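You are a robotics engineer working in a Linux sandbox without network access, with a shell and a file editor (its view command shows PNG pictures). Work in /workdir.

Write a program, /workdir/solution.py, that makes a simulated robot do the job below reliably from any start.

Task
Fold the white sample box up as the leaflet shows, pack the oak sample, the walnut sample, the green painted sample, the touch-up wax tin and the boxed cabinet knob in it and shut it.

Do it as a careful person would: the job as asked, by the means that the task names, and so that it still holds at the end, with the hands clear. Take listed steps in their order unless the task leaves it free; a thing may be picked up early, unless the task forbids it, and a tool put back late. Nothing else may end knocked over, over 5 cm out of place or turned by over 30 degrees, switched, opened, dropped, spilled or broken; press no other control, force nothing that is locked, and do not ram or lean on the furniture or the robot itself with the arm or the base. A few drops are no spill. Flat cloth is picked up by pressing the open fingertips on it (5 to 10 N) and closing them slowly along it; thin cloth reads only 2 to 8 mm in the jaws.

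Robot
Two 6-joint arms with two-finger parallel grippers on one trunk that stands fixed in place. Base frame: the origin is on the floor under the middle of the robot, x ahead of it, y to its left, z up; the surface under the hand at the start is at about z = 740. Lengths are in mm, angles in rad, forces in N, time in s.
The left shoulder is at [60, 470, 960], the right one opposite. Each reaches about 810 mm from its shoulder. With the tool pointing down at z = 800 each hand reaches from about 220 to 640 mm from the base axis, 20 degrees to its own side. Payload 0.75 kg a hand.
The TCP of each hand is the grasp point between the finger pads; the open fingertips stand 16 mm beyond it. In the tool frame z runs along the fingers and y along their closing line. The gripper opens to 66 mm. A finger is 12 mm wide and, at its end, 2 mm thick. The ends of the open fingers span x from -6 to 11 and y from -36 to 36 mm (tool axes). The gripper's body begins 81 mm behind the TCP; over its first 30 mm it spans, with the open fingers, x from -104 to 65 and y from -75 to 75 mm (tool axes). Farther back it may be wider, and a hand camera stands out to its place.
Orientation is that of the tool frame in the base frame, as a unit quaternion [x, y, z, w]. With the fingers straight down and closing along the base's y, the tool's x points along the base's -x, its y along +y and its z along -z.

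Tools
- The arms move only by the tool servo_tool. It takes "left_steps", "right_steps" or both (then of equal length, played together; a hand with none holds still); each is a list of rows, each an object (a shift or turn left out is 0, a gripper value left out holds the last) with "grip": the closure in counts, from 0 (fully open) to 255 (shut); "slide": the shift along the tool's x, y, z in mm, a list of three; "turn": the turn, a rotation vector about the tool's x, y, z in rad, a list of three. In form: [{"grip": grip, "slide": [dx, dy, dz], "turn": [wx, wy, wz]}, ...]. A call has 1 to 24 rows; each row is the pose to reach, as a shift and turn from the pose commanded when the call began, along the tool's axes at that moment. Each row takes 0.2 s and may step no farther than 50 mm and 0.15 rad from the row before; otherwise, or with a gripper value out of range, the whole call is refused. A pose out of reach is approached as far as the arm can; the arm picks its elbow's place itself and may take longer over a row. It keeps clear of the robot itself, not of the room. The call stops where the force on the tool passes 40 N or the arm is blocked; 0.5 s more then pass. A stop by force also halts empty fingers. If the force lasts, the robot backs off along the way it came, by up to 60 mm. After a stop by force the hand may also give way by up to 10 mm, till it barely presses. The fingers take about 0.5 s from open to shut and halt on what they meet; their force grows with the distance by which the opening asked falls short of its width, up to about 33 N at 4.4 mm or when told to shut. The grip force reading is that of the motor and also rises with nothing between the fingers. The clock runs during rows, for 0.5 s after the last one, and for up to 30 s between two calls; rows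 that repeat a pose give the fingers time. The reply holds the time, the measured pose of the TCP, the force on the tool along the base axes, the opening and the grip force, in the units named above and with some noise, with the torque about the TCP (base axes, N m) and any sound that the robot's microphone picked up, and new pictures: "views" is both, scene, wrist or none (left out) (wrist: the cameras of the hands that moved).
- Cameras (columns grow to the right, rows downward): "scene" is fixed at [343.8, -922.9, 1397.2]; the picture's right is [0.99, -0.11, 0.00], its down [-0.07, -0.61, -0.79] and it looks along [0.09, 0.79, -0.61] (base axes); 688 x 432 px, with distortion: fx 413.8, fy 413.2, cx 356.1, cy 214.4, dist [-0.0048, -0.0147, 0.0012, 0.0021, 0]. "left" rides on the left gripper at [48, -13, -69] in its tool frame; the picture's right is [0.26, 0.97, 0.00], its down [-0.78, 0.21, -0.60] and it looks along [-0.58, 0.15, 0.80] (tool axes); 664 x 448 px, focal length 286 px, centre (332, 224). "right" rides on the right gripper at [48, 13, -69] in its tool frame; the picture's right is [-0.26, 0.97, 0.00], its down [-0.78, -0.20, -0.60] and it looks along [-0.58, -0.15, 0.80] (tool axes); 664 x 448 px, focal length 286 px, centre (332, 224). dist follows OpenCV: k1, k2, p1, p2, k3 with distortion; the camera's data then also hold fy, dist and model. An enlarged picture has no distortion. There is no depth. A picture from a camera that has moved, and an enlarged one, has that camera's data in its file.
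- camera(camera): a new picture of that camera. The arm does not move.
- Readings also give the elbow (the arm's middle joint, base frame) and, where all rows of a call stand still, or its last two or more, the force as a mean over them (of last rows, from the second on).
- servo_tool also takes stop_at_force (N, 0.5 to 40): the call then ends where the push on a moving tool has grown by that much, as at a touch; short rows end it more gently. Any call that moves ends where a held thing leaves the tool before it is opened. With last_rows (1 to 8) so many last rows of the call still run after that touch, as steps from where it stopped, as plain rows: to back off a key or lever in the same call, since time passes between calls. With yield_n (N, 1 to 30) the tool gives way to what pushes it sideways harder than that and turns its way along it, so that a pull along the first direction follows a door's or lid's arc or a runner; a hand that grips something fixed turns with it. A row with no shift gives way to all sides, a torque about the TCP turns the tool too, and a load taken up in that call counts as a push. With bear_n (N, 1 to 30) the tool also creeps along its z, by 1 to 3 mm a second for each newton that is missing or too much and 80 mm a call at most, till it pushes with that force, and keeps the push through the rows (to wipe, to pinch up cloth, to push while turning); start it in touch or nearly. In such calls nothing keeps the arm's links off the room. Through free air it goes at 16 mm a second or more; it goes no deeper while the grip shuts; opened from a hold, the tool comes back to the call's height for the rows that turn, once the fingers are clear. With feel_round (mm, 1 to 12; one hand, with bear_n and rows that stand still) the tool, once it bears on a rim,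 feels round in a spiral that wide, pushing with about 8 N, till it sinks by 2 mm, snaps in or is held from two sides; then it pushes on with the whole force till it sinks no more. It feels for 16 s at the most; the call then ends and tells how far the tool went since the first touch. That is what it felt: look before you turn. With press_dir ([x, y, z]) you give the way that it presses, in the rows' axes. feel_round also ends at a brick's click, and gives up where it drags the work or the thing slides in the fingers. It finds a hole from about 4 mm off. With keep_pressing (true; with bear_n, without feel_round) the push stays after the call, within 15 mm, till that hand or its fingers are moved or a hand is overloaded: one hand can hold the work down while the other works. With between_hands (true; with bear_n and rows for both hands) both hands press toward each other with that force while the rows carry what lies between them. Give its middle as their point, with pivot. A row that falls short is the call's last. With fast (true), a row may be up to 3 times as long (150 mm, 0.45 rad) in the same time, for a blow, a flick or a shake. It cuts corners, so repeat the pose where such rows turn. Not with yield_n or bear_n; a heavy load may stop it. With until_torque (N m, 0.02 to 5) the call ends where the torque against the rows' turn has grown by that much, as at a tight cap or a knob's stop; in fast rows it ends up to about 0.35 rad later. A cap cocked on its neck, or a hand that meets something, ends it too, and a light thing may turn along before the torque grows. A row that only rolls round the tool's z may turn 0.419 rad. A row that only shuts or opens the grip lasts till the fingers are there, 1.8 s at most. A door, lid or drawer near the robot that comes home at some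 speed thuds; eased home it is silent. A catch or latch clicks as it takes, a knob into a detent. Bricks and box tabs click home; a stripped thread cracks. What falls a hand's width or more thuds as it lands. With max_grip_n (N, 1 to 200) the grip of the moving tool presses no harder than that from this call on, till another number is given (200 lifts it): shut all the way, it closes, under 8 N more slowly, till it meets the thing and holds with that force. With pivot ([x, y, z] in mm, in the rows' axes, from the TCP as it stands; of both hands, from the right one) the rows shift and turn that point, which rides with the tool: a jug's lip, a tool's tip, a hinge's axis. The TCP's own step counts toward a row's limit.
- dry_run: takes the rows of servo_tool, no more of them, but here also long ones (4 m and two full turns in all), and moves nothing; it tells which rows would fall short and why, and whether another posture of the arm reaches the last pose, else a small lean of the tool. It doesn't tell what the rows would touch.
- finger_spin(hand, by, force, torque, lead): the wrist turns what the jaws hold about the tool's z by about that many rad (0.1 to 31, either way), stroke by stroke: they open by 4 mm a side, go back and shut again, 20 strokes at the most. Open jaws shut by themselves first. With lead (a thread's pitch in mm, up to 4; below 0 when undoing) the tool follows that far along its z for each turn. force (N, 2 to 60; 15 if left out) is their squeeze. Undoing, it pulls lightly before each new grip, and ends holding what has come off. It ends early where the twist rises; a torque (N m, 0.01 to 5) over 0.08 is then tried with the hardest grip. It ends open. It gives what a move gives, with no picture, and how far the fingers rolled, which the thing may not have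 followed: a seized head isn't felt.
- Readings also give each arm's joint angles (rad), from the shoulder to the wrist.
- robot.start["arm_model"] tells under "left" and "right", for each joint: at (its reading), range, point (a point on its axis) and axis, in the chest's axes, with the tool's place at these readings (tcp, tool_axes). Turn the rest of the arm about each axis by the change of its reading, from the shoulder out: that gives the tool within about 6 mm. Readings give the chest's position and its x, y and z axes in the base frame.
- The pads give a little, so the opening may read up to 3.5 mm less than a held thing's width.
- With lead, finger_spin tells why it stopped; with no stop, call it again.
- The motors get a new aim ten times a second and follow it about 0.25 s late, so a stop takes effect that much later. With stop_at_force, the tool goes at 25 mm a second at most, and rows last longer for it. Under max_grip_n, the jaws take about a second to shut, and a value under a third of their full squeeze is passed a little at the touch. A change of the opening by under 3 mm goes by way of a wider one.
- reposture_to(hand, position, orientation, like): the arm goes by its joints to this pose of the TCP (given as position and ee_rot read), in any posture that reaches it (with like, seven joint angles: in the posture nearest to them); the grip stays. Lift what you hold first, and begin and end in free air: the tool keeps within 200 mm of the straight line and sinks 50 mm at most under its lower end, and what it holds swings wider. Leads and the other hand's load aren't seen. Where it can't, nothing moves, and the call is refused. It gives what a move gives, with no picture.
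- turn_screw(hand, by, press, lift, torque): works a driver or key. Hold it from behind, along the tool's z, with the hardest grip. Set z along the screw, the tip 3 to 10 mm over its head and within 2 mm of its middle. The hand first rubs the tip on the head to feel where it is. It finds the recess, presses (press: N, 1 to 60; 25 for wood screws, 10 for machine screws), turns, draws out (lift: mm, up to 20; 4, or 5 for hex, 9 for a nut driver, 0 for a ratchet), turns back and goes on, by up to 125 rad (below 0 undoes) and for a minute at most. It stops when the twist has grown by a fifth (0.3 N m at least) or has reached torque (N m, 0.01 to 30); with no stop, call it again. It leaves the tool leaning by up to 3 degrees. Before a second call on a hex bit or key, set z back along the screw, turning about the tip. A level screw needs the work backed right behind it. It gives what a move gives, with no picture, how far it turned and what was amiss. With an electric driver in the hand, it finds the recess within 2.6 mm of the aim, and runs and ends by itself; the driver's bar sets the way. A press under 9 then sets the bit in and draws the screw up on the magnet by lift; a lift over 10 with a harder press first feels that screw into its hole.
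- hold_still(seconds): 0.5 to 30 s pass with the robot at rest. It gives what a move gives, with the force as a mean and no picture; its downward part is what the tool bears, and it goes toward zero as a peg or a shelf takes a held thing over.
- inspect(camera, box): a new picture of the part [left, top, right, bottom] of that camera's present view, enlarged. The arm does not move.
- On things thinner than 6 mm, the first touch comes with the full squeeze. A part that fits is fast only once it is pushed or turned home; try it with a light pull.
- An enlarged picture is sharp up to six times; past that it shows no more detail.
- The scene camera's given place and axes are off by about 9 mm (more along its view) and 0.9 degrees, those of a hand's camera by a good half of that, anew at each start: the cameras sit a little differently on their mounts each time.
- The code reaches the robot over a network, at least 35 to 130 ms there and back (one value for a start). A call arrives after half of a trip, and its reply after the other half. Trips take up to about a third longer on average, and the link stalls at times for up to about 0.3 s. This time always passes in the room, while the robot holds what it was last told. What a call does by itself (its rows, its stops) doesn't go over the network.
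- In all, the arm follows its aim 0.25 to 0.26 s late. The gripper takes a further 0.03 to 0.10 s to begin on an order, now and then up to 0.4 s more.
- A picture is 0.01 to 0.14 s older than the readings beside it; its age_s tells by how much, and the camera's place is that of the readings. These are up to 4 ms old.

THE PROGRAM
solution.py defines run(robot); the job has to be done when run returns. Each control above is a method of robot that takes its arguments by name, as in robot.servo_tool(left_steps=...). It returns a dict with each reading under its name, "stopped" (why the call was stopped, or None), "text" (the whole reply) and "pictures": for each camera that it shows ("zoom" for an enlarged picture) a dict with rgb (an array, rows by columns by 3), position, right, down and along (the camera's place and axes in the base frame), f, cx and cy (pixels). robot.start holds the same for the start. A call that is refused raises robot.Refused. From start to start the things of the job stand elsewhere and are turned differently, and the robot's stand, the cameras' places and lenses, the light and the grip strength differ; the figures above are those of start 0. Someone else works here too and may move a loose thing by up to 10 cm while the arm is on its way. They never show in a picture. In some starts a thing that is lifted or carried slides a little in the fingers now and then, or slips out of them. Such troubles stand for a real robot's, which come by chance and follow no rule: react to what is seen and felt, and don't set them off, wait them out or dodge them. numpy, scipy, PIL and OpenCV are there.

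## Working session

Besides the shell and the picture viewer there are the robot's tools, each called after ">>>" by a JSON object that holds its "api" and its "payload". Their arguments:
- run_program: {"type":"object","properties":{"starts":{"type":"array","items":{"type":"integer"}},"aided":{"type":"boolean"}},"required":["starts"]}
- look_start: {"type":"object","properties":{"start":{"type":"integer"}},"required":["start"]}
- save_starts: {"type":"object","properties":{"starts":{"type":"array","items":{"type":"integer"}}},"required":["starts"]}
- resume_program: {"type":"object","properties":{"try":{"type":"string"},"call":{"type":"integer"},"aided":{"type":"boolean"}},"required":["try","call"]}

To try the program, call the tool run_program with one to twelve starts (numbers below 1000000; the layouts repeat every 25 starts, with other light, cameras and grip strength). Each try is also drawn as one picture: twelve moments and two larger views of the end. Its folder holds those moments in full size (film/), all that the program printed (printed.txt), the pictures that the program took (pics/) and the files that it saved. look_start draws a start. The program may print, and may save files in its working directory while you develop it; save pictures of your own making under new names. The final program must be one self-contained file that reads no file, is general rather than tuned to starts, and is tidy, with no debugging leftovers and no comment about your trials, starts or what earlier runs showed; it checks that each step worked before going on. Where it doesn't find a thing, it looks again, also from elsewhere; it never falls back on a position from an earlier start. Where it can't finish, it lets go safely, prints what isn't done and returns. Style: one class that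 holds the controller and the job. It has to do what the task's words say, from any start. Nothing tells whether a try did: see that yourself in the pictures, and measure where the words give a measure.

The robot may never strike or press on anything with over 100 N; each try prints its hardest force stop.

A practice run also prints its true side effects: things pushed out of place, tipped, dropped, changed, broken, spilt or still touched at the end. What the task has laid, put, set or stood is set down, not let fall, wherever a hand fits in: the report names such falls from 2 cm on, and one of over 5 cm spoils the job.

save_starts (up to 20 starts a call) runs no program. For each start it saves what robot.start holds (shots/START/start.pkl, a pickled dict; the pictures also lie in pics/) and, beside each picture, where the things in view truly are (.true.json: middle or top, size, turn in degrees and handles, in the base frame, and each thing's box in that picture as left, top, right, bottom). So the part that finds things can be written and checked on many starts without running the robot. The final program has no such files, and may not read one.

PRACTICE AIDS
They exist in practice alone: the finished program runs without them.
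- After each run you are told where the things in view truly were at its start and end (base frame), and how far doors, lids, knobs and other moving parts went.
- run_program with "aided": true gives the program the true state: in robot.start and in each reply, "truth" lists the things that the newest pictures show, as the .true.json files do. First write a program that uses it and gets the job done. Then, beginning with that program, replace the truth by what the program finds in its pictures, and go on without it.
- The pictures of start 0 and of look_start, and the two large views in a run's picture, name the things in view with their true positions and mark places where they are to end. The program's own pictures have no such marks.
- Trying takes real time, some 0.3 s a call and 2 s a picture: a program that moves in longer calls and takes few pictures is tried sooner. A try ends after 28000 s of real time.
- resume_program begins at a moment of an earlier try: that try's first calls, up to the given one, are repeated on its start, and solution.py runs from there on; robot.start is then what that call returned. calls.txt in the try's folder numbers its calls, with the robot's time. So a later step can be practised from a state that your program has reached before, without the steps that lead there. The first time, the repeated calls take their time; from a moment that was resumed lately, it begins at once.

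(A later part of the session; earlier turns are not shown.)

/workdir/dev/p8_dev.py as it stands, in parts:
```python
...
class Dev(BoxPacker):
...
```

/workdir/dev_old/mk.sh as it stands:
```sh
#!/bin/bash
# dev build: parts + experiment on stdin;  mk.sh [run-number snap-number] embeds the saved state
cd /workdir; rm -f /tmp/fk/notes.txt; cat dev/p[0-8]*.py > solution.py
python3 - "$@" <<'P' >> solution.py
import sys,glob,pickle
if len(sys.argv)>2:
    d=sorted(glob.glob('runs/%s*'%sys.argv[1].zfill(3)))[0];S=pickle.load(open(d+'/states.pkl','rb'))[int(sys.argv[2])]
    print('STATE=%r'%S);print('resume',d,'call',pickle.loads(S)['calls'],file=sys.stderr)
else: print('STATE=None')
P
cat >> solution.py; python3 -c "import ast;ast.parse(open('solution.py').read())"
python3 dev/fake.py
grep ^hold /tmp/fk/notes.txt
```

```bash
cd /workdir/dev; ls; wc -l p*.py; cat mk.sh; cat n.sh; cat e.sh; cat show.sh
```

```text
ang.py
blankposes.pkl
cal0.pkl
e.sh
ed.py
fa.sh
fake.py
items.pkl
kin.py
lib0.py
mk.sh
mont.py
n.sh
off.py
p0_head.py
p1_motion.py
p2_plan.py
p3_see.py
p4_look.py
p5_fold.py
p6_job.py
p8_dev.py
show.sh
vis0.py
   331 p0_head.py
   198 p1_motion.py
   116 p2_plan.py
   181 p3_see.py
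   178 p4_look.py
   350 p5_fold.py
   347 p6_job.py
   129 p8_dev.py
  1830 total
#!/bin/bash
# dev build: parts + experiment on stdin;  mk.sh [run-glob snap-number] embeds the saved state
cd /workdir; cat dev/p[0-8]*.py > solution.py
python3 - "$@" <<'P' >> solution.py
import sys,glob,pickle,zlib
if len(sys.argv)>2:
    d=sorted(glob.glob('runs/%s'%sys.argv[1])+glob.glob('runs/%s_*'%sys.argv[1].zfill(3)))[0];S=pickle.load(open(d+'/states.pkl','rb'))[int(sys.argv[2])]
    print('STATE=%r'%S);print('resume',d,'call',pickle.loads(zlib.decompress(S))['calls'],file=sys.stderr)
else: print('STATE=None')
P
cat >> solution.py; python3 -c "import ast;ast.parse(open('solution.py').read())"
#!/bin/bash
# n.sh [run-glob] [egrep pattern]
cd /workdir; d=runs/$1; [ -f $d/notes.txt ] || d=$(ls -d runs/${1:-*}* | tail -1); sed 's/  */ /g; s/\[ /[/g; s/ \]/]/g' $d/notes.txt | grep -E "${2:-.}" | cut -c1-${W:-170}
#!/bin/bash
cd /workdir/dev; (echo "exec(open('ed.py').read())"; cat) > /tmp/last_edit.py; python3 /tmp/last_edit.py
#!/bin/bash
# show.sh cols scale [glob]
cd /workdir; d=${D:-$(ls -d runs/* | tail -1)}; [ -z "$Q" ] && cat $d/notes.txt; python3 dev/mont.py ${1:-4} ${2:-0.6} $(eval ls $d/${3:-s*.jpg})
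```

```bash
cd /workdir/dev; cat p0_head.py p1_motion.py
```

```text
"""Folds the flat sample box up, packs the five samples in it and shuts it."""
import re
from contextlib import contextmanager, suppress
from functools import partial
from itertools import product
from types import SimpleNamespace

import cv2
import numpy as np
from scipy.optimize import minimize
from scipy.spatial.distance import cdist
from scipy.spatial.transform import Rotation

HANDS = ("left", "right")
OTHER = {"left": "right", "right": "left"}
TABLE = 740.0
UP = np.array([0.0, 0.0, 1.0])
NO_FORCE = np.zeros(3)

# Arm: shoulders, signs of the joint readings, ranges, servo stiffness (N m/rad), friction (rad).
SHOULDER = {"left": np.array([60.0, 470, 960]), "right": np.array([60.0, -470, 960])}
JOINT_SIGN = {"left": np.array([-1.0, 1, 1, -1, 1, -1]), "right": np.ones(6)}
JOINT_LOW = np.array([-3.0, -1.78, 0.3, -3.0, -1.8, -3.0])
JOINT_HIGH = np.array([3.0, 1.215, 3.05, 3.0, 2.16, 3.0])
STIFFNESS = np.array([43.0, 265, 227, 78, 37, 10.4])
FRICTION = np.array([4.5, 11.0, 9.0, 3.5, 3.5, 6.0]) * 1e-3
TIP = np.array([2.5, 0.0, 16.0])
MIRROR = {"left": np.array([-1.0, 1, 1, -1, 1, -1]), "right": np.ones(6)}
REST = {hand: MIRROR[hand] * [0.45, -0.35, 2.0, 0, 1.3, 0] for hand in HANDS}
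ERROR_DOUBT = np.repeat([0.05, 0.005, 3, 0.008, 3.5], [6, 3, 3, 3, 3])
PEDESTAL_EDGE, PEDESTAL_TOP = 185.0, 833.0

# The hand cameras on their mounts (turn, place).
MOUNT = {"left": ([-0.5438, -0.4183, 1.2635], [47.8, -12.7, -69.1]),
         "right": ([-0.4482, -0.5823, 1.7595], [47.8, 12.7, -69.1])}
OPEN = 66.0

# The map of the table, and what a pixel's colour may stand for.
CELL = 4.0
GROUND = np.dstack(np.meshgrid(np.arange(60, 1000, CELL), np.arange(-800, 800, CELL), TABLE))
UNKNOWN, BARE, CARD, YELLOW, BROWN, GREEN, BLUE = range(7)

# The things to pack: colour, length, width and height.
THINGS = {"oak sample": (YELLOW, 72, 46, 19), "walnut sample": (BROWN, 72, 46, 19),
          "green painted sample": (GREEN, 72, 46, 19), "touch-up wax tin": (BROWN, 51, 51, 20),
          "boxed cabinet knob": (BLUE, 66, 44, 24)}

# Where things of each size go in the box (u, v), and the ways that their length may lie.
SLOTS = {(72, 46, 19): ([(58, -26), (0, -26), (-58, -26)], [(0, 1)]),
         (66, 44, 24): ([(26, 46)], [(1, 0), (0, 1)]), (51, 51, 20): ([(-52, 46)], [(0, 1)])}
CARRY_HEIGHT = 88.0

# Where both arms reach the box well: for its walls, for its lid's flaps, and to pack and shut it.
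FOLDING_PLACE, LID_PLACE, PACKING_PLACE = (420, -35), (420, -140), (386, -35)

# The leaflet stands like a tent: its width, its height and the lean of its face (degrees).
LEAFLET_WIDTH, LEAFLET_HEIGHT, LEAFLET_LEAN = 420.0, 280.0, 19.0

# The hand as balls in the tool frame: x, y, z, radius, and which way the ball goes as the fingers open.
HAND_BALLS = np.array(
    [(2.5, s * y, z, r, s) for s in (1, -1) for y, z, r in ((2, 11, 5), (5, -4, 10), (11, -28, 16), (17, -56, 21))]
    + [(x, y, -99, 19, 0) for x in (-14, 14) for y in (-60, -30, 0, 30, 60)]
    + [(0, 0, -125, 40, 0), (0, 0, -160, 36, 0), (0, 0, -200, 40, 0),
       (-80, 0, -108, 30, 0), (-45, 0, -115, 18, 0), (54, 0, -77, 20, 0)], float)


def mirrored(half):
    return half + [(-u, v) for u, v in half[::-1]]


# The blank, from the middle of its floor, with v towards the lid. For each panel: the panel that it
# hangs on, the middle of that crease, the way from the crease across the panel, and its outline.
PANELS = {
    "floor": (None, (0, 0), (0, 0), mirrored([(111.5, -91.5), (111.5, 91.5)])),
    "front": ("floor", (0, -91.5), (0, -1), mirrored([(113, -146.5), (113, -91.5)])),
    "top": ("front", (0, -146.5), (0, -1), mirrored([(108.6, -153.4), (108.6, -146.5)])),
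    "inner": ("top", (0, -153.4), (0, -1), mirrored(
        [(44, -206), (46, -209.1), (77, -209.1), (79, -206), (105.5, -206), (108.6, -153.4)])),
    "back": ("floor", (0, 91.5), (0, 1), mirrored([(111.5, 91.5), (111.5, 146.6)])),
    "lid": ("back", (0, 146.6), (0, 1), mirrored([(107.5, 146.6), (107.5, 319.7)])),
    "flap": ("lid", (0, 319.7), (0, 1), mirrored([(102.8, 319.7), (91, 368)])),
}
for side in (1, -1):
    PANELS["side", side] = ("floor", (111.5 * side, 0), (side, 0), [
        (u * side, v) for u, v in ((111.5, -90), (166.5, -90), (166.5, 90), (111.5, 90))][::side])
    PANELS["wing", side] = ("lid", (107 * side, 251), (side, 0), [(u * side, v) for u, v in (
        (107, 151.7), (120.1, 156.6), (131.3, 166.6), (141.6, 180.6), (154.5, 205.3), (154.5, 297), (107, 315))][::side])
    for end in (1, -1):
        PANELS["ear", side, end] = (("side", side), (139.5 * side, 88.2 * end), (0, end), [
            (u * side, v * end) for u, v in (
                (114.5, 88.2), (164.5, 88.2), (164.5, 128), (154.5, 148), (114.5, 148))][::side * end])

# For each flap that is pried up: whether the hand at the front does it, where along the crease,
# with which leans of the fingers (degrees), and how wide the flap is.
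FLAPS = {"inner": (True, (-15, 0), [(5, 0)], 52.6), "flap": (False, (20, 0), [(0, 0), (10, 0), (20, 0)], 48.3)}
for side in (1, -1):
    FLAPS["side", side] = (True, (0, -72), [(0, 10), (0, 18), (0, 27)], 55.0)
    FLAPS["wing", side] = (False, (0, 25), [(0, -10), (0, -18), (0, -27)], 47.5)
SIDES, WINGS = [("side", -1), ("side", 1)], [("wing", -1), ("wing", 1)]
EARS = [("ear", -1, 1), ("ear", 1, 1), ("ear", 1, -1), ("ear", -1, -1)]
FRONT_WALL = ["front", "top", "inner"]
LOCKED = {**dict.fromkeys(SIDES + EARS[2:] + ["front"], 90), "top": 83, "inner": 97}


def cos_sin(degrees):
    return np.cos(np.radians(degrees)), np.sin(np.radians(degrees))


def leaning(to_u, to_v):
    """The way of fingers that point down and lean by these angles (degrees)."""
    return np.array([np.tan(np.radians(to_u)), np.tan(np.radians(to_v)), -1])


def unit(v):
    v = np.asarray(v, float)
    return v / np.linalg.norm(v)


def turn(vector):
    return cv2.Rodrigues(np.asarray(vector, float))[0]


def turn_of(matrix):
    return Rotation.from_matrix(matrix).as_rotvec()


def rot_y(a):
    c, s = np.cos(a), np.sin(a)
    return np.array([[c, 0, s], [0, 1, 0], [-s, 0, c]])


def rot_z(a):
    c, s = np.cos(a), np.sin(a)
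    return np.array([[c, -s, 0], [s, c, 0], [0, 0, 1]])


def pose(rotation, position):
    result = np.eye(4)
    result[:3, :3], result[:3, 3] = rotation, position
    return result


def apply(transform, points):
    return np.asarray(points, float) @ transform[:3, :3].T + transform[:3, 3]


def blend(a, b, t):
    rotation = a[:3, :3] @ turn(t * turn_of(a[:3, :3].T @ b[:3, :3]))
    return pose(rotation, (1 - t) * a[:3, 3] + t * b[:3, 3])


def gap(a, b):
    """Distance and angle between two poses."""
    cosine = (np.sum(a[:3, :3] * b[:3, :3]) - 1) / 2
    return np.linalg.norm(a[:3, 3] - b[:3, 3]), np.arccos(np.clip(cosine, -1, 1))


def close(a, b, distance, angle):
    return np.all(np.less(gap(a, b), (distance, angle)))


def chain(hand, q):
    """The ideal arm at joint angles q: the TCP's pose, a point on each axis, and the axes."""
    waist = rot_z(q[0])
    elbow = SHOULDER[hand] + waist @ rot_y(q[1]) @ [59.55, 0, 300]
    forearm = waist @ rot_y(q[1] + q[2]) @ rot_z(q[3])
    wrist = elbow + 300 * forearm[:, 2]
    tool = forearm @ rot_y(q[4]) @ rot_z(q[5])
    points = np.array([SHOULDER[hand], SHOULDER[hand], elbow, wrist, wrist, wrist])
    axes = np.array([UP, waist[:, 1], waist[:, 1], forearm[:, 2], forearm[:, 1], tool[:, 2]])
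    return pose(tool, wrist + 199.7 * tool[:, 2]), points, axes


def postures(hand, tcp):
    """The ideal arm's joint angles that give this pose of the TCP."""
    wrist = tcp[:3, 3] - 199.7 * tcp[:3, 2] - SHOULDER[hand]
    upper, crook = np.hypot(59.55, 300), np.arctan2(59.55, 300)
    cosine = (wrist @ wrist - upper ** 2 - 300 ** 2) / (600 * upper)
    if abs(cosine) > 1:
        return []
    bend, waist = np.arccos(cosine), np.arctan2(wrist[1], wrist[0])
    shoulder = (np.arctan2(np.hypot(wrist[0], wrist[1]), wrist[2]) - crook
                - np.arctan2(300 * np.sin(bend), upper + 300 * cosine))
    m = (rot_z(waist) @ rot_y(shoulder + bend + crook)).T @ tcp[:3, :3]
    return [np.array([waist, shoulder, bend + crook, np.arctan2(s * m[1, 2], s * m[0, 2]),
                      s * np.arccos(np.clip(m[2, 2], -1, 1)), np.arctan2(s * m[2, 1], -s * m[2, 0])])
            for s in (1, -1)]


def pointing(hand, place, out=0, side=0, roll=0):
    """A pose with the fingers down, leant away from the shoulder and sideways, and rolled (degrees)."""
    away, mirror = unit((place - SHOULDER[hand]) * [1, 1, 0]), MIRROR[hand][0]
    left = np.cross(UP, away)
    lean = turn(np.radians(side * mirror * away - out * left))
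    return pose(lean @ np.array([-away, left, -UP]).T @ rot_z(np.radians(roll * mirror)), place)


def folded(angles):
    """The pose of each panel in the box's frame, with the creases bent by these angles (degrees)."""
    poses = {None: np.eye(4)}
    for name, (parent, crease, way, _) in PANELS.items():
        rotation = turn(np.radians(angles.get(name, 0.0)) * np.array([way[1], -way[0], 0.0]))
        point = np.array([*crease, 1.5])
        poses[name] = poses[parent] @ pose(rotation, point - rotation @ point)
    return poses


def card_points(angles):
    """Points all over the panels that stand off the table, in the box's frame."""
    poses, points = folded(angles), [[(0, 0, -500)]]
    for name, panel in PANELS.items():
        spans = [np.linspace(a, b, int((b - a) / 14) + 2) for a, b in zip(np.min(panel[3], 0), np.max(panel[3], 0))]
        placed = apply(poses[name], list(product(*spans, [1.5])))
        points.append(placed[placed[:, 2] > 8])
    return np.vstack(points)


def holding_places(step):
    """Where on the blank the other hand may hold it down during a step."""
    if step in EARS:
        return list(product((-40, 0, 40), (-50 * step[2], -75 * step[2])))
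    if step in WINGS:
        return list(product((0, -30 * step[1], -60 * step[1]), (175, 190, 210)))
    return list(product((-50, -20, 0), (190, 210)) if step == "flap" else product((-30, 0, 30), (50, 75)))


def panel_chart():
    """A chart of the flat blank that holds the number of the panel at each half millimetre."""
    chart = np.zeros((1600, 1600), np.uint8)
    for number, panel in enumerate(PANELS.values(), 1):
        cv2.fillPoly(chart, [np.int32(np.multiply(panel[3], 2) + 800.5)], number)
    return chart


def panel_at(points):
    index = np.int32(np.clip(points[:, :2] * 2 + 800.5, 0, 1599))
    return CHART[index[:, 1], index[:, 0]]


def rim_points():
    """Points along the rims of all panels and the slots: rows of the panel's index, u, v and the way out."""
    rims = [(index, panel[3]) for index, panel in enumerate(PANELS.values())]
    rims += [(0, [(u, -86.7), (u, -82.3), (u + 37, -82.3), (u + 37, -86.7)]) for u in (-80, 43)]
    rows = []
    for index, rim in rims:
        for a, b in zip(np.array(rim), np.roll(rim, -1, axis=0)):
            count, way = int(np.linalg.norm(b - a) / 5), unit(b - a)
            rows += [(index, *(a + (b - a) * (k + 0.5) / count), way[1], -way[0]) for k in range(count)]
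    return np.array([row for row in rows if (row[0], row[4]) != (list(PANELS).index("top"), -1)])


def thing_points(name):
    """Points all over the top of a thing, in its own frame."""
    _, length, width, height = THINGS[name]
    if length == width:
        return coloured_corners(name) * [1.16, 1.16, 1]
    return np.array(list(product(np.linspace(-length, length, 8) / 2, np.linspace(-width, width, 5) / 2, [height])))


def coloured_corners(name):
    """The corners of the coloured part of a thing; of the tin that is the label on its lid."""
    _, length, width, height = THINGS[name]
    if length == width:
        return np.array([rot_z(angle) @ [0.43 * width, 0, height] for angle in np.arange(0, 2 * np.pi, 0.4)])
    return np.array(list(product((-length / 2, length / 2), (-width / 2, width / 2), (0, height))))


def alike(name, place):
    """The poses in which a thing looks the same as in this one."""
    if THINGS[name][1] == THINGS[name][2]:
        return [pose(rot_z(k * np.pi / 6), place[:3, 3]) for k in range(12)]
    return [place, place @ pose(rot_z(np.pi), 0)]


def manners(name):
    """The ways to grip a thing: pitch along its length and roll (degrees), and how far short of its middle."""
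    short = (THINGS[name][1] - THINGS[name][2]) * 0.7
    pitches = [(pitch, 0) for pitch in (0, 10, 20, 30, 38, 45)] + [(pitch, short) for pitch in (38, 45, 50)]
    return [(pitch, roll, shift) for pitch, shift in pitches for roll in (0, 180)]


def gripping(place, manner, rise=0, opening=0):
    """A point for jaws round a thing."""
    pitch, roll = np.radians(manner[:2])
    tip = [8 * pitch - manner[2], 0, 3 + 5 * pitch + rise]
    return place @ pose(rot_y(np.pi - pitch) @ rot_z(roll), tip), opening, NO_FORCE


def hovering(place, manner):
    """A point before a grip, from which the hand's camera sees the whole thing."""
    return gripping(place, manner, 15)[0] @ pose(np.eye(3), [20, 0, -85]), OPEN, NO_FORCE


def title(name):
    if name in ("inner", "flap"):
        return "the lid's flap" if name == "flap" else "the front wall"
    end = "" if name not in EARS else "back " if name[2] > 0 else "front "
    return f"the {'far' if name[1] > 0 else 'near'} {end}{name[0]}"


def sample(image, pixels, interpolation=cv2.INTER_LINEAR):
    return cv2.remap(image, np.float32(pixels), None, interpolation)


def cell_of(points):
    """Where points lie on the map of the table: column and row."""
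    return (np.asarray(points)[..., :2] - GROUND[0, 0, :2]) / CELL


def best_match(chart, shapes, ring, turns, allowed):
    """The turn and the place at which some shapes, and not the ring round them, cover most of a map."""
    half = int((max(np.linalg.norm(shape, axis=1).max() for shape in shapes) + ring) / CELL) + 1
    best = (-np.inf,)
    for angle in turns:
        inside = np.zeros((2 * half + 1,) * 2, np.uint8)
        for shape in shapes:
            cv2.fillPoly(inside, [np.int32(shape @ rot_z(angle)[:2, :2].T / CELL + half + 0.5)], 1)
        pattern = 2.0 * inside - (cv2.distanceTransform(1 - inside, cv2.DIST_L2, 3) <= ring / CELL)
        score = np.where(allowed, cv2.filter2D(chart, -1, pattern, borderType=cv2.BORDER_CONSTANT), -np.inf)
        if score.max() > best[0]:
            best = score.max(), angle, GROUND.reshape(-1, 3)[score.argmax()]
    return best[1:]


CHART, RIMS = panel_chart(), rim_points()


class Unfinished(Exception):
    """A step of the job could not be done."""


class BoxPacker:
    """The controller and the job."""

    def __init__(self, robot):
        self.robot, self.reading = robot, robot.start
        # Per arm: joint offsets, turn and shift of its base, turn and shift of its camera.
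        self.errors = {hand: np.zeros(18) for hand in HANDS}
        # Per arm: how its true command differs from the record (6) and how its joints sag (4).
        self.lag = {hand: np.zeros(10) for hand in HANDS}
        self.lag_doubt = {hand: np.eye(10) * 0.01 ** 2 for hand in HANDS}
        self.aim, self.sent, self.lead, self.trim, self.push = {}, {}, {}, {}, {}
        self.opening = {hand: self.reading[hand + "_opening"] for hand in HANDS}
        for hand in HANDS:
            self.take_over(hand)
        self.box, self.angles = pose(np.eye(3), [400, 0, TABLE]), dict.fromkeys(PANELS, 0.0)
        self.back, self.front = HANDS
        self.table_colour, self.fingers, self.things = {}, {}, {}
        self.table = self.leaflet = None
        self.clicks, self.locked, self.swinging, self.stowed = 0, False, set(), []

    # ------------------------------------------------------------------ arms

    def read_tcp(self, hand):
        return pose(Rotation.from_quat(self.reading[hand + "_ee_rot"]).as_matrix(),
                    self.reading[hand + "_position"])

    def read_joints(self, hand):
        """The joint readings, refined with the finer reading of the TCP's pose."""
        q = np.delete(self.reading[hand + "_joint angles"], 2) * JOINT_SIGN[hand]
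        tcp, points, axes = chain(hand, q)
        read = self.read_tcp(hand)
        jacobian = np.hstack([np.cross(axes, tcp[:3, 3] - points) / 0.12, axes / 8e-4]).T
        miss = np.r_[(read[:3, 3] - tcp[:3, 3]) / 0.12, turn_of(read[:3, :3] @ tcp[:3, :3].T) / 8e-4]
        return q + np.linalg.solve(jacobian.T @ jacobian + np.eye(6) / 6e-4 ** 2, jacobian.T @ miss)

    def take_over(self, hand):
        """Begins the record of what the arm is told at the place where it is."""
        self.aim[hand] = self.read_joints(hand)
        self.sent[hand] = chain(hand, self.aim[hand])[0]
        self.lead[hand], self.trim[hand], self.push[hand] = np.zeros(6), np.zeros(6), np.zeros(3)
        model = self.lag_model(hand, self.aim[hand])
        reset = np.eye(10)
        reset[:6] = np.hstack([np.zeros((6, 6)), -np.linalg.lstsq(model[:, :6], model[:, 6:], rcond=0.01)[0]])
        self.lag[hand] = reset @ self.lag[hand]
        self.lag_doubt[hand] = reset @ self.lag_doubt[hand] @ reset.T + np.diag([0.02] * 3 + [0.008] * 3 + [0] * 4) ** 2

    @staticmethod
    def lag_model(hand, q):
        """How each term of an arm's lag shows in its joints."""
        tcp, points, axes = chain(hand, q)
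        jacobian = np.hstack([axes, np.cross(axes, [400, 0, 850] - points) / 1000]).T
        sag = np.cross(axes, apply(tcp, [0, 0, -110]) - points)[:, 2] / [1, 400, 300, 90, 90, 1]
        return np.hstack([np.linalg.solve(jacobian.T @ jacobian + 1e-4 * np.eye(6), jacobian.T), np.diag(sag)[:, 1:5]])

    def learn_lag(self, hand):
        """Updates the lag of an arm that rests in free air; returns the miss that this leaves unexplained."""
        model, doubt = self.lag_model(hand, self.aim[hand]), self.lag_doubt[hand]
        miss = self.aim[hand] - self.read_joints(hand)
        noise = (np.diag([2, 3, 3, 4, 4, 5]) ** 2 + model[:, 3:6] @ model[:, 3:6].T) * 1e-6
        gain = doubt @ model.T @ np.linalg.inv(model @ doubt @ model.T + noise)
        step = gain @ (miss + self.trim[hand])
        self.lag[hand] += step
        self.lag_doubt[hand] = doubt - gain @ model @ doubt + np.diag([8] * 3 + [3] * 3 + [0] * 4) ** 2 * 1e-8
        return miss - model @ step

    @staticmethod
    def base_error(hand, errors):
        rotation = turn(errors[6:9])
        return pose(rotation, SHOULDER[hand] - rotation @ SHOULDER[hand] + errors[9:12])

    def tip_at(self, hand, q, errors=None):
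        """The true pose of the point between the fingertips at the joint readings q."""
        errors = self.errors[hand] if errors is None else errors
        return self.base_error(hand, errors) @ chain(hand, q + errors[:6])[0] @ pose(np.eye(3), TIP)

    def tip(self, hand):
        return self.tip_at(hand, self.read_joints(hand))

    def jaws(self, hand):
        return self.reading[hand + "_opening"]

    def solve(self, hand, tip, near=None):
        """The joint readings that put the fingertips at a pose, or None."""
        errors = self.errors[hand]
        tcp = np.linalg.inv(self.base_error(hand, errors)) @ tip @ pose(np.eye(3), -TIP)
        options = [(q - errors[:6] + np.pi) % (2 * np.pi) - np.pi for q in postures(hand, tcp)]
        if not options:
            return None
        q = options[0] if near is None else min(options, key=lambda q: np.abs(q - near).sum())
        return q if np.all(q > JOINT_LOW) and np.all(q < JOINT_HIGH) else None

    def play(self, tracks, views="none", **options):
        """Plays rows of (joint angles, opening, force at the tip), leading each joint by its friction."""
        commands = {}
        for hand, track in tracks.items():
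            commands[hand] = [(self.sent[hand], self.opening[hand])]
            for q, opening, force in track:
                self.lead[hand] = np.clip(self.lead[hand] + 6 * (q - self.aim[hand]), -FRICTION, FRICTION)
                tcp, points, axes = chain(hand, q)
                strain = np.cross(axes, apply(tcp, TIP) - points) @ force / 1000 / STIFFNESS
                ahead = self.lead[hand] + self.trim[hand] + self.lag_model(hand, q) @ self.lag[hand] + strain
                commands[hand].append((chain(hand, q + ahead)[0], opening))
                self.aim[hand], self.opening[hand], self.push[hand] = q, opening, force
        rows = []
        for i in range(1, len(commands[hand])):
            steps = [gap(c[i - 1][0], c[i][0]) for c in commands.values()]
            parts = 1 + int(max(max(length / 49, angle / 0.147) for length, angle in steps))
            rows += [{hand: (blend(c[i - 1][0], c[i][0], k / parts), c[i][1]) for hand, c in commands.items()}
                     for k in range(1, parts + 1)]
        while rows:
            count = 1
            while count < min(24, len(rows)) and all(gap(self.sent[h], rows[count][h][0])[1] < 2.5 for h in tracks):
                count += 1
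            batch, rows = rows[:count], rows[count:]
            steps = {}
            for hand in tracks:
                back = np.linalg.inv(self.sent[hand])
                steps[hand + "_steps"] = [
                    {"slide": (back @ tcp)[:3, 3].tolist(), "turn": turn_of((back @ tcp)[:3, :3]).tolist(),
                     "grip": int(np.clip(round(255 * (1 - opening / 66)), 0, 255))}
                    for tcp, opening in (row[hand] for row in batch)]
                self.sent[hand] = batch[-1][hand][0]
            try:
                self.reading = self.robot.servo_tool(views="none" if rows else views, **steps, **options)
                self.clicks += self.reading["text"].partition("heard")[2].count("click")
                ended_short = re.search(rf"out of reach[^(]*\b{len(batch)} \(", self.reading["text"])
                trouble = self.reading["stopped"] or ended_short and "out of reach"
                halted = HANDS if self.reading["stopped"] else tracks
            except self.robot.Refused as refusal:
                trouble, halted = refusal, tracks
            if trouble:
                for hand in halted:
                    self.take_over(hand)
                raise Unfinished(f"a move ended early: {trouble}")

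    def move(self, ways, speed=60, **options):
        """Takes the fingertips along straight lines through points of (pose, opening, force)."""
        state = {h: (self.tip_at(h, self.aim[h]), self.push[h]) for h in ways}
        tracks = {hand: [] for hand in ways}
        for goals in zip(*ways.values()):
            goals = dict(zip(ways, goals))
            length, angle = np.max([gap(state[hand][0], goal[0]) for hand, goal in goals.items()], axis=0)
            count = max(1, round(length / speed / 0.2), round(angle / min(0.12, speed / 600)))
            for hand, (tip, opening, force) in goals.items():
                for t in np.arange(1, count + 1) / count:
                    near = tracks[hand][-1][0] if tracks[hand] else self.aim[hand]
                    q = self.solve(hand, blend(state[hand][0], tip, t), near)
                    if q is None:
                        raise Unfinished(f"the {hand} hand cannot reach {tip[:3, 3].round()}")
                    tracks[hand].append((q, opening, (1 - t) * state[hand][1] + t * force))
                state[hand] = (tip, force)
        self.play(tracks, **options)

    def go(self, hand, points, speed=60, **options):
        self.move({hand: points}, speed, **options)

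    def wait(self, seconds):
        self.reading = self.robot.hold_still(seconds=seconds)

    def lift(self, hand, height=85):
        """Lets a hand ease off and rise to this height over the table, if it is lower."""
        tip = self.tip_at(hand, self.aim[hand])
        if tip[2, 3] < TABLE + height - 10:
            risen = pose(tip[:3, :3], [*tip[:2, 3], TABLE + height])
            self.go(hand, [(tip, self.opening[hand], NO_FORCE), (risen, self.opening[hand], NO_FORCE)], 100)

    def swing_joints(self, ends, openings):
        """Takes the arms to these joint angles, in free air."""
        count = 2
        for hand, q in ends.items():
            tips = [self.tip_at(hand, p) for p in np.linspace(self.aim[hand], q, 9)]
            length, angle = 8 * np.max([gap(a, b) for a, b in zip(tips, tips[1:])], axis=0)
            count = max(count, int(length / 42) + 1, int(angle / 0.135) + 1)
            self.trim[hand] = np.zeros(6)
        shares = np.r_[np.arange(1, count) / count, 1 - 0.25 / count, 1]
        self.play({hand: [(self.aim[hand] + t * (q - self.aim[hand]), openings[hand], NO_FORCE) for t in shares]
                   for hand, q in ends.items()})
        for hand in ends:
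            self.learn_lag(hand)

    def settle(self, hand, within=0.8):
        """Brings a hand that is in free air to its aim."""
        for _ in range(4):
            length, angle = gap(self.tip(hand), self.tip_at(hand, self.aim[hand]))
            if length < within and angle < within / 130:
                break
            miss = self.aim[hand] - self.read_joints(hand)
            astray = np.abs(miss) > [8e-4, 8e-4, 1e-3, 2e-3, 2e-3, 4e-3]
            lead = np.where(astray, np.sign(miss) * FRICTION, self.lead[hand])
            rest = self.learn_lag(hand) * astray * np.where(lead == self.lead[hand], 0.8, 0.3)
            self.trim[hand], self.lead[hand] = self.trim[hand] + np.clip(rest, -0.008, 0.008), lead
            self.play({hand: [(self.aim[hand], self.opening[hand], self.push[hand])]})

    def at(self, place, fingers, across, opening=0.0, force=(0, 0, 0)):
        """A point of a way, from the box's frame: the tip's place, the tool's z and y, opening, force."""
        z, x = unit(self.box[:3, :3] @ fingers), unit(self.box[:3, :3] @ np.cross(across, fingers))
        return pose(np.array([x, np.cross(z, x), z]).T, apply(self.box, place)), opening, self.box[:3, :3] @ force
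```

```bash
cd /workdir/dev; ./mk.sh <<'E'
def run(robot):
    s=Dev(robot);s.limit=5;s.run()
E
cat p2_plan.py p3_see.py
```

```text
    # ------------------------------------------------------------------ keeping clear

    def balls(self, hand, q, opening, as_read=False):
        """The hand and the forearm as rows of x, y, z, radius; the first eight are the fingers."""
        errors = np.zeros(18) if as_read else self.errors[hand]
        tcp, points, _ = chain(hand, q + errors[:6])
        centres = np.vstack([apply(tcp, HAND_BALLS[:, :3] + np.outer(HAND_BALLS[:, 4], [0, opening / 2, 0])),
                             np.linspace(points[3], points[2], 7)[1:]])
        return np.c_[apply(self.base_error(hand, errors), centres), np.r_[HAND_BALLS[:, 3], [34] * 6]]

    @staticmethod
    def apart(a, b):
        """The room between a set of balls and another set of balls or points."""
        return np.min(cdist(a[:, :3], b[:, :3]) - a[:, 3:] - (b[:, 3] if b.shape[1] > 3 else 0))

    def leaflet_room(self, points):
        """How far points are from the leaflet."""
        if self.leaflet is None:
            return np.full(len(points), np.inf)
        (x, y, z), (cos, sin) = apply(np.linalg.inv(self.leaflet), points).T, cos_sin(LEAFLET_LEAN)
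        return np.max([z * sin - x * cos, np.abs(y) - LEAFLET_WIDTH / 2, z - LEAFLET_HEIGHT], axis=0)

    def on_table(self, point):
        """How far a point is inside the table's edge."""
        return np.inf if self.table is None else cv2.pointPolygonTest(self.table, point[:2].tolist(), True)

    @staticmethod
    def pedestal_room(balls):
        beyond = balls[:, [0, 2]] - [PEDESTAL_EDGE, PEDESTAL_TOP]
        return np.min(np.linalg.norm(np.maximum(beyond, 0), axis=1) + np.minimum(beyond.max(axis=1), 0) - balls[:, 3])

    def room(self, balls):
        """The room between an arm and the pedestal, the table or the leaflet."""
        return min(self.pedestal_room(balls), np.min(self.leaflet_room(balls[:, :3]) - balls[:, 3]) - 8,
                   np.min(balls[8:, 2] - balls[8:, 3]) - TABLE)

    def obstacles(self, but=None):
        """Points on the standing card and on the things."""
        return np.vstack([apply(self.box, card_points(self.angles))]
                         + [apply(place, thing_points(name)) for name, place in self.things.items() if name != but])

    def survey(self, hand, points, straightest=0.75):
        """The balls that an arm sweeps through these points and its least margin, or None if out of reach."""
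        swept, margin, q = [], np.inf, None
        for tip, opening, _ in points:
            last, q = q, self.solve(hand, tip, q)
            if q is None or last is not None and np.abs(q - last).max() > 2:
                return None
            swept.append(self.balls(hand, q, opening))
            margin = min(margin, self.room(swept[-1]), 100 * (q[2] - straightest), 100 * (q[4] - 0.25),
                         100 * np.min(np.r_[q - JOINT_LOW, JOINT_HIGH - q]),
                         self.pedestal_room(self.balls(hand, q, opening, as_read=True)) - 2,
                         *(self.on_table(ball) - 3 for ball in swept[-1][:8:4] if ball[2] < TABLE + 12))
        return np.vstack(swept), margin

    def margin(self, hand, points, straightest=0.75):
        found = self.survey(hand, points, straightest)
        return found[1] if found else -100

    def holding_pose(self, hand, places, swept, shapes):
        """The place and the lean with which a hand holds the card down farthest from all else."""
        card = apply(self.box, np.vstack([card_points({**self.angles, **shape}) for shape in shapes]))
        options = []
        for place, lean, veer, roll in product(places, (20, 30, 38, 46), (-30, 0, 30), (-90, -45, 0, 45, 90)):
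            away = np.array([*place, 0]) - apply(np.linalg.inv(self.box), SHOULDER[hand])
            away = rot_z(np.radians(veer)) @ unit(away * [1, 1, 0])
            fingers, across = away * np.tan(np.radians(lean)) - UP, rot_z(np.radians(90 + roll)) @ away
            found = self.survey(hand, [self.at((*place, z), fingers, across) for z in (5, 60)])
            if found:
                margin = min(2 * found[1], self.apart(found[0], swept), 3 * self.apart(found[0], card), 45)
                options.append((margin - 0.2 * lean - 0.03 * (abs(veer) + abs(roll)), place, fingers, across))
        if not options:
            raise Unfinished(f"the {hand} hand cannot hold the box down")
        return max(options, key=lambda option: option[0])

    def route_room(self, route, card):
        """The least room that the arms have on the legs of a route."""
        least, now = np.inf, dict(self.aim)
        for leg in route:
            for t in np.linspace(0.1, 1, 10):
                balls = {h: self.balls(h, q + t * (leg.get(h, q) - q), self.opening[h]) for h, q in now.items()}
                least = min(least, self.apart(*balls.values()) - 8,
                            *(min(self.room(balls[h]), self.apart(balls[h], card)) for h in leg))
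            now.update(leg)
        return least

    def travel(self, ends, openings):
        """Takes the arms through free air to these joint angles, one giving way if need be."""
        routes = [[ends]]
        for hand in ends:
            other, mine = OTHER[hand], {hand: ends[hand]}
            then = [{other: ends[other]}] if other in ends else []
            high = {hand: (self.aim[hand] + ends[hand]) / 2 + [0, -0.25, 0, 0, 0.2, 0]}
            routes += [[mine] + then, [high, mine] + then]
            if not self.push[other].any():
                routes += [[{other: REST[other]}, mine] + then, [{other: REST[other]}, high, mine] + then]
        card, best = self.obstacles(), (-np.inf, None)
        for route in sorted(routes, key=len):
            room = self.route_room(route, card)
            if room > best[0] + 2:
                best = room, route
            if room > 10:
                break
        for leg in best[1]:
            self.swing_joints(leg, {**self.opening, **openings})

    def swing(self, goals):
        """Takes the hands through free air to points of (pose, opening, force)."""
        ends = {hand: self.solve(hand, goal[0]) for hand, goal in goals.items()}
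        if any(q is None for q in ends.values()):
            raise Unfinished("a hand cannot reach")
        self.travel(ends, {hand: goal[1] for hand, goal in goals.items()})

    def rest(self, *hands):
        self.travel({hand: REST[hand] for hand in hands}, dict.fromkeys(hands, OPEN))

    # ------------------------------------------------------------------ pictures

    def camera_at(self, hand, q):
        errors, (rotation, place) = self.errors[hand], MOUNT[hand]
        return self.tip_at(hand, q) @ pose(turn(errors[12:15]) @ turn(rotation), place + errors[15:18] - TIP)

    def project(self, view, points):
        """Where points show in a view; those behind the camera land far outside it."""
        camera = self.camera_at(view.hand, view.q)
        local = (points - camera[:3, 3]) @ camera[:3, :3]
        return np.where(local[..., 2:] > 15, local[..., :2] / np.maximum(local[..., 2:], 15) * view.f + view.centre, -999)

    def pictures(self, *hands):
        """Views from the cameras of hands that are at rest in free air."""
        self.play({hand: [(self.aim[hand], OPEN, NO_FORCE)] for hand in hands}, views="wrist")
        return [self.last_view(hand) for hand in hands]

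    def last_view(self, hand):
        shot, other = self.reading["pictures"][hand], OTHER[hand]
        return SimpleNamespace(hand=hand, q=self.read_joints(hand), rgb=shot["rgb"], f=shot["f"], kinds=None,
                               centre=np.array([shot["cx"], shot["cy"]]) - 0.5,
                               other=(other, self.read_joints(other), self.opening[other]))

    @staticmethod
    def colours(view, blur=1.0):
        """How warm, how red and how light each pixel is."""
        red, green, blue = np.log(cv2.GaussianBlur(np.float32(view.rgb), (0, 0), blur) + 8).transpose(2, 0, 1)
        return np.dstack([red - blue, red - green - 0.36 * (red - blue), green])

    def learn_camera(self, views):
        """Learns from some views of one camera the table's colour and what the open fingers hide."""
        hand, colours = views[0].hand, np.array([self.colours(view) for view in views])
        lit = colours[colours[..., 2] > np.percentile(colours[..., 2], 95) - 1]
        self.table_colour[hand] = table = np.median(lit[lit[:, 0] > np.percentile(lit[:, 0], 90) - 0.12], axis=0)
        light = np.percentile([view.rgb[..., 0] for view in views], 75, axis=0)
        dark = cv2.morphologyEx(np.uint8(light > 0.72 * np.exp(table[2])), cv2.MORPH_OPEN, np.ones((3, 3))) == 0
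        parts = cv2.connectedComponents(np.uint8(dark))[1]
        self.fingers[hand] = dark & np.isin(parts, parts[-1])
        for view in views:
            view.kinds = None

    def kinds(self, view):
        """What each pixel of a view shows, by its colour next to the table's."""
        if view.kinds is None:
            hidden, balls = np.uint8(self.fingers[view.hand]), self.balls(*view.other)
            camera = self.camera_at(view.hand, view.q)
            pixels = np.moveaxis(np.indices(hidden.shape)[::-1], 0, 2)
            rays = np.dstack([(pixels - view.centre) / view.f, np.ones(hidden.shape)]) @ camera[:3, :3].T
            fall = max(camera[2, 3] - PEDESTAL_TOP, 10)
            hidden[camera[0, 3] + rays[..., 0] * fall / np.maximum(-rays[..., 2], 1e-6) < PEDESTAL_EDGE + 5] = 1
            local = apply(np.linalg.inv(camera), balls[:, :3])
            for pixel, radius, place in zip(self.project(view, balls[:, :3]), balls[:, 3] + 4, local):
                if place[2] > 0.45 * np.linalg.norm(place) and place[2] > 30:
                    cv2.circle(hidden, np.int32(pixel), int(view.f * radius / place[2] * 1.15), 1, -1)
            view.clear = cv2.erode(1 - hidden, np.ones((7, 7)), borderValue=0)
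            warm, red, light = (self.colours(view) - self.table_colour[view.hand]).transpose(2, 0, 1)
            view.kinds = view.clear * np.uint8(np.select(
                [warm < -0.68, red < -0.1, (red > 0.045) & (warm > -0.25), light < -0.9, warm > 0.09, warm > -0.15,
                 (warm < -0.25) & (light > -0.45)], [BLUE, GREEN, BROWN, UNKNOWN, YELLOW, BARE, CARD], UNKNOWN))
        return view.kinds

    def from_above(self, view):
        """What a view shows at each cell of the map of the table."""
        return sample(self.kinds(view), self.project(view, GROUND), cv2.INTER_NEAREST)

    # ------------------------------------------------------------------ seeing the box

    def panel_poses(self):
        poses = folded(self.angles)
        return self.box @ np.array([poses[name] for name in PANELS])

    def first_card(self, eye, points):
        """At what share of the way from the eye to each point the line of sight meets card."""
        nearest = np.full(len(points), np.inf)
        for number, back in enumerate(np.linalg.inv(self.panel_poses()), 1):
            start, ways = apply(back, eye), (points - eye) @ back[:3, :3].T
            share = (1.5 - start[2]) / (ways[:, 2] + 1e-9)
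            hit = (share > 0) & (panel_at(start + share[:, None] * ways) == number)
            nearest[hit] = np.minimum(nearest, share)[hit]
        return nearest

    def rims_in_view(self, view, panels):
        """The rim points where white card should end against a brown cut edge, a shaded outer face or the table."""
        rim = RIMS[np.isin(RIMS[:, 0], [list(PANELS).index(name) for name in panels])]
        index, eye = rim[:, 0].astype(int), self.camera_at(view.hand, view.q)[:3, 3]
        poses = self.panel_poses()[index, :3]
        local, face = np.c_[rim[:, 1:3], np.tile([1.5, 1], (len(rim), 1))], poses[..., 2]
        sight, out = eye - np.einsum("nij,nj->ni", poses, local), np.einsum("nij,nj->ni", poses[..., :2], rim[:, 3:])
        distance, face_shows = np.linalg.norm(sight, axis=1), np.sum(sight * face, axis=1) > 0
        slot = (index == 0) & np.all(np.abs(rim[:, 1:3]) < 88, axis=1)
        cut = slot | (panel_at(rim[:, 1:3] + 2.4 * rim[:, 3:]) == 0)
        cut_shows = cut & (3 * np.sum(out * sight, axis=1) / distance ** 2 * view.f > 1.2)
        local[:, 2] = 3 * (face_shows | cut_shows)
        points = np.einsum("nij,nj->ni", poses, local)
        pixels, across = self.project(view, points), np.where(cut_shows[:, None], -face, out)
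        along = self.project(view, points + np.cross(out, face)) - pixels
        scale = np.linalg.norm(along, axis=1) + 1e-9
        normals = along[:, ::-1] * [1, -1] / scale[:, None]
        breadth = np.sum(normals * (self.project(view, points + across) - pixels), axis=1)
        white = self.first_card(eye, points - across * (4 / (np.abs(breadth) + 0.05))[:, None])
        alone = slot | np.isinf(self.first_card(eye, points + 2.4 * out - 1.5 * face))
        shows = ((cut_shows | np.where(face_shows, alone, face[:, 2] < -0.3)) & (np.abs(breadth) > 0.15)
                 & (np.minimum(self.first_card(eye, points), white) > 1 - 3 / distance) & np.isfinite(white)
                 & (sample(view.clear, pixels[None], cv2.INTER_NEAREST)[0] > 0))
        return SimpleNamespace(index=index[shows], local=local[shows], pixels=pixels[shows],
                               normals=(normals * np.sign(breadth)[:, None])[shows],
                               weights=np.minimum(1, scale / 2)[shows] * np.where(cut, 1, 0.3)[shows])

    def find_rims(self, view, reach, panels=PANELS):
        """Looks across each rim point for the end of the white, up to so many pixels away."""
        self.kinds(view)
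        rims = self.rims_in_view(view, panels)
        rims.offsets, rims.found = np.zeros(len(rims.index)), np.zeros(len(rims.index), bool)
        if len(rims.index):
            steps = np.arange(-reach - 3, reach + 3.1, 0.5)
            lines = rims.pixels[:, None] + rims.normals[:, None] * steps[:, None]
            along, image = (rims.normals[:, ::-1] * [1, -1])[:, None], np.float32(view.rgb) + 8
            red, green, blue = (sum(sample(image, lines + k * along) for k in (-2, 0, 2)) / 3 + 1).transpose(2, 0, 1)
            clear, table = sample(view.clear, lines, cv2.INTER_NEAREST) > 0, self.table_colour[view.hand]
            warm = np.log(red / blue) - table[0]
            likely = (clear[:, :-12] & clear[:, 12:] & (warm[:, :-12] < -0.25) & (warm[:, 9:-3] > warm[:, :-12] + 0.04)
                      & (np.log(green[:, :-12]) > table[2] - 0.7))
            drop = likely * np.minimum(0.5, (blue[:, 3:-9] - blue[:, 9:-3]) / blue[:, :-12])
            steps, rows, slope = steps[6:-6], np.arange(len(lines)), blue[:, 5:-7] - blue[:, 7:-5]
            at = np.argmax(drop * (1 - 0.5 * np.abs(steps) / reach), axis=1)
            rims.found = drop[rows, at] > 0.14
            for _ in range(4):
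                at = np.clip(at, 1, len(steps) - 2)
                before, peak, after = around = np.array([slope[rows, at + k] for k in (-1, 0, 1)])
                rims.offsets = steps[at] + np.clip((before - after) / (4 * (before - 2 * peak + after) - 1e-6), -0.5, 0.5)
                at += np.argmax(around, axis=0) - 1
        rims.targets = rims.pixels + rims.normals * rims.offsets[:, None]
        return rims

    def agreement(self, views, panels=PANELS, reach=2.5):
        """How much of these panels' rims is found where it should be, and how much should show."""
        rims = [self.find_rims(view, reach, panels) for view in views]
        return (sum(r.weights @ (r.found & (np.abs(r.offsets) < reach - 0.4)) for r in rims),
                sum(r.weights.sum() for r in rims))

    def fit(self, views, reaches, creases=(), panels=PANELS, arms=False):
        """Fits the box's pose, some creases and, if asked, the errors of the arms to the rims in the views."""
        box, angles = self.box, dict(self.angles)
        doubt = np.r_[20, 20, 0.1, [6.0] * len(creases), np.tile(ERROR_DOUBT, 2 * arms)]
        state = np.r_[np.zeros(3 + len(creases)), *(self.errors[hand] / ERROR_DOUBT for hand in HANDS if arms)]

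        def misses(state):
            x = state * doubt
            self.box = pose(rot_z(x[2]) @ box[:3, :3], box[:3, 3] + [x[0], x[1], 0])
            self.angles.update({name: angles[name] + change for name, change in zip(creases, x[3:])})
            if arms:
                self.errors = dict(zip(HANDS, x[-36:].reshape(2, 18)))
            poses = self.panel_poses()[:, :3]
            return np.concatenate(
                [np.sum((self.project(view, np.einsum("nij,nj->ni", poses[r.index], r.local)) - r.targets) * r.normals, 1)
                 for view, r in zip(views, rims)])

        for reach in reaches:
            rims = [self.find_rims(view, reach, panels) for view in views]
            weights = np.concatenate([r.weights * r.found / 4 for r in rims])
            miss, spread = misses(state), max(reach / 5, 0.7)
            slopes = np.array([misses(state + step) - miss for step in np.eye(len(state)) / 1000]).T * 1000
            change = np.zeros(len(state))
            for _ in range(5):
                weighted = slopes.T * weights / (spread ** 2 + (miss + slopes @ change) ** 2)
                change = -np.linalg.solve(weighted @ slopes + np.eye(len(state)), weighted @ miss + state)
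            state = state + change
            misses(state)

    def match_box(self, views, turns, distance):
        """Finds the box roughly, by its outline on the map, within these turns and this distance."""
        eye = self.camera_at(views[0].hand, views[0].q)[:3, 3]
        chart = sum(np.float32(kinds == CARD) - (kinds == BARE) for kinds in map(self.from_above, views))
        shapes = []
        for placed, panel in zip(self.panel_poses(), PANELS.values()):
            ways = apply(placed, [(*corner, 1.5) for corner in panel[3]]) - eye
            shapes.append((eye + ways * (TABLE - eye[2]) / ways[:, 2:] - self.box[:3, 3])[:, :2])
        near = np.linalg.norm(GROUND - self.box[:3, 3], axis=2) < distance
        angle, place = best_match(np.sign(chart), shapes, 30, turns, near)
        self.box = pose(rot_z(angle) @ self.box[:3, :3], place)
```

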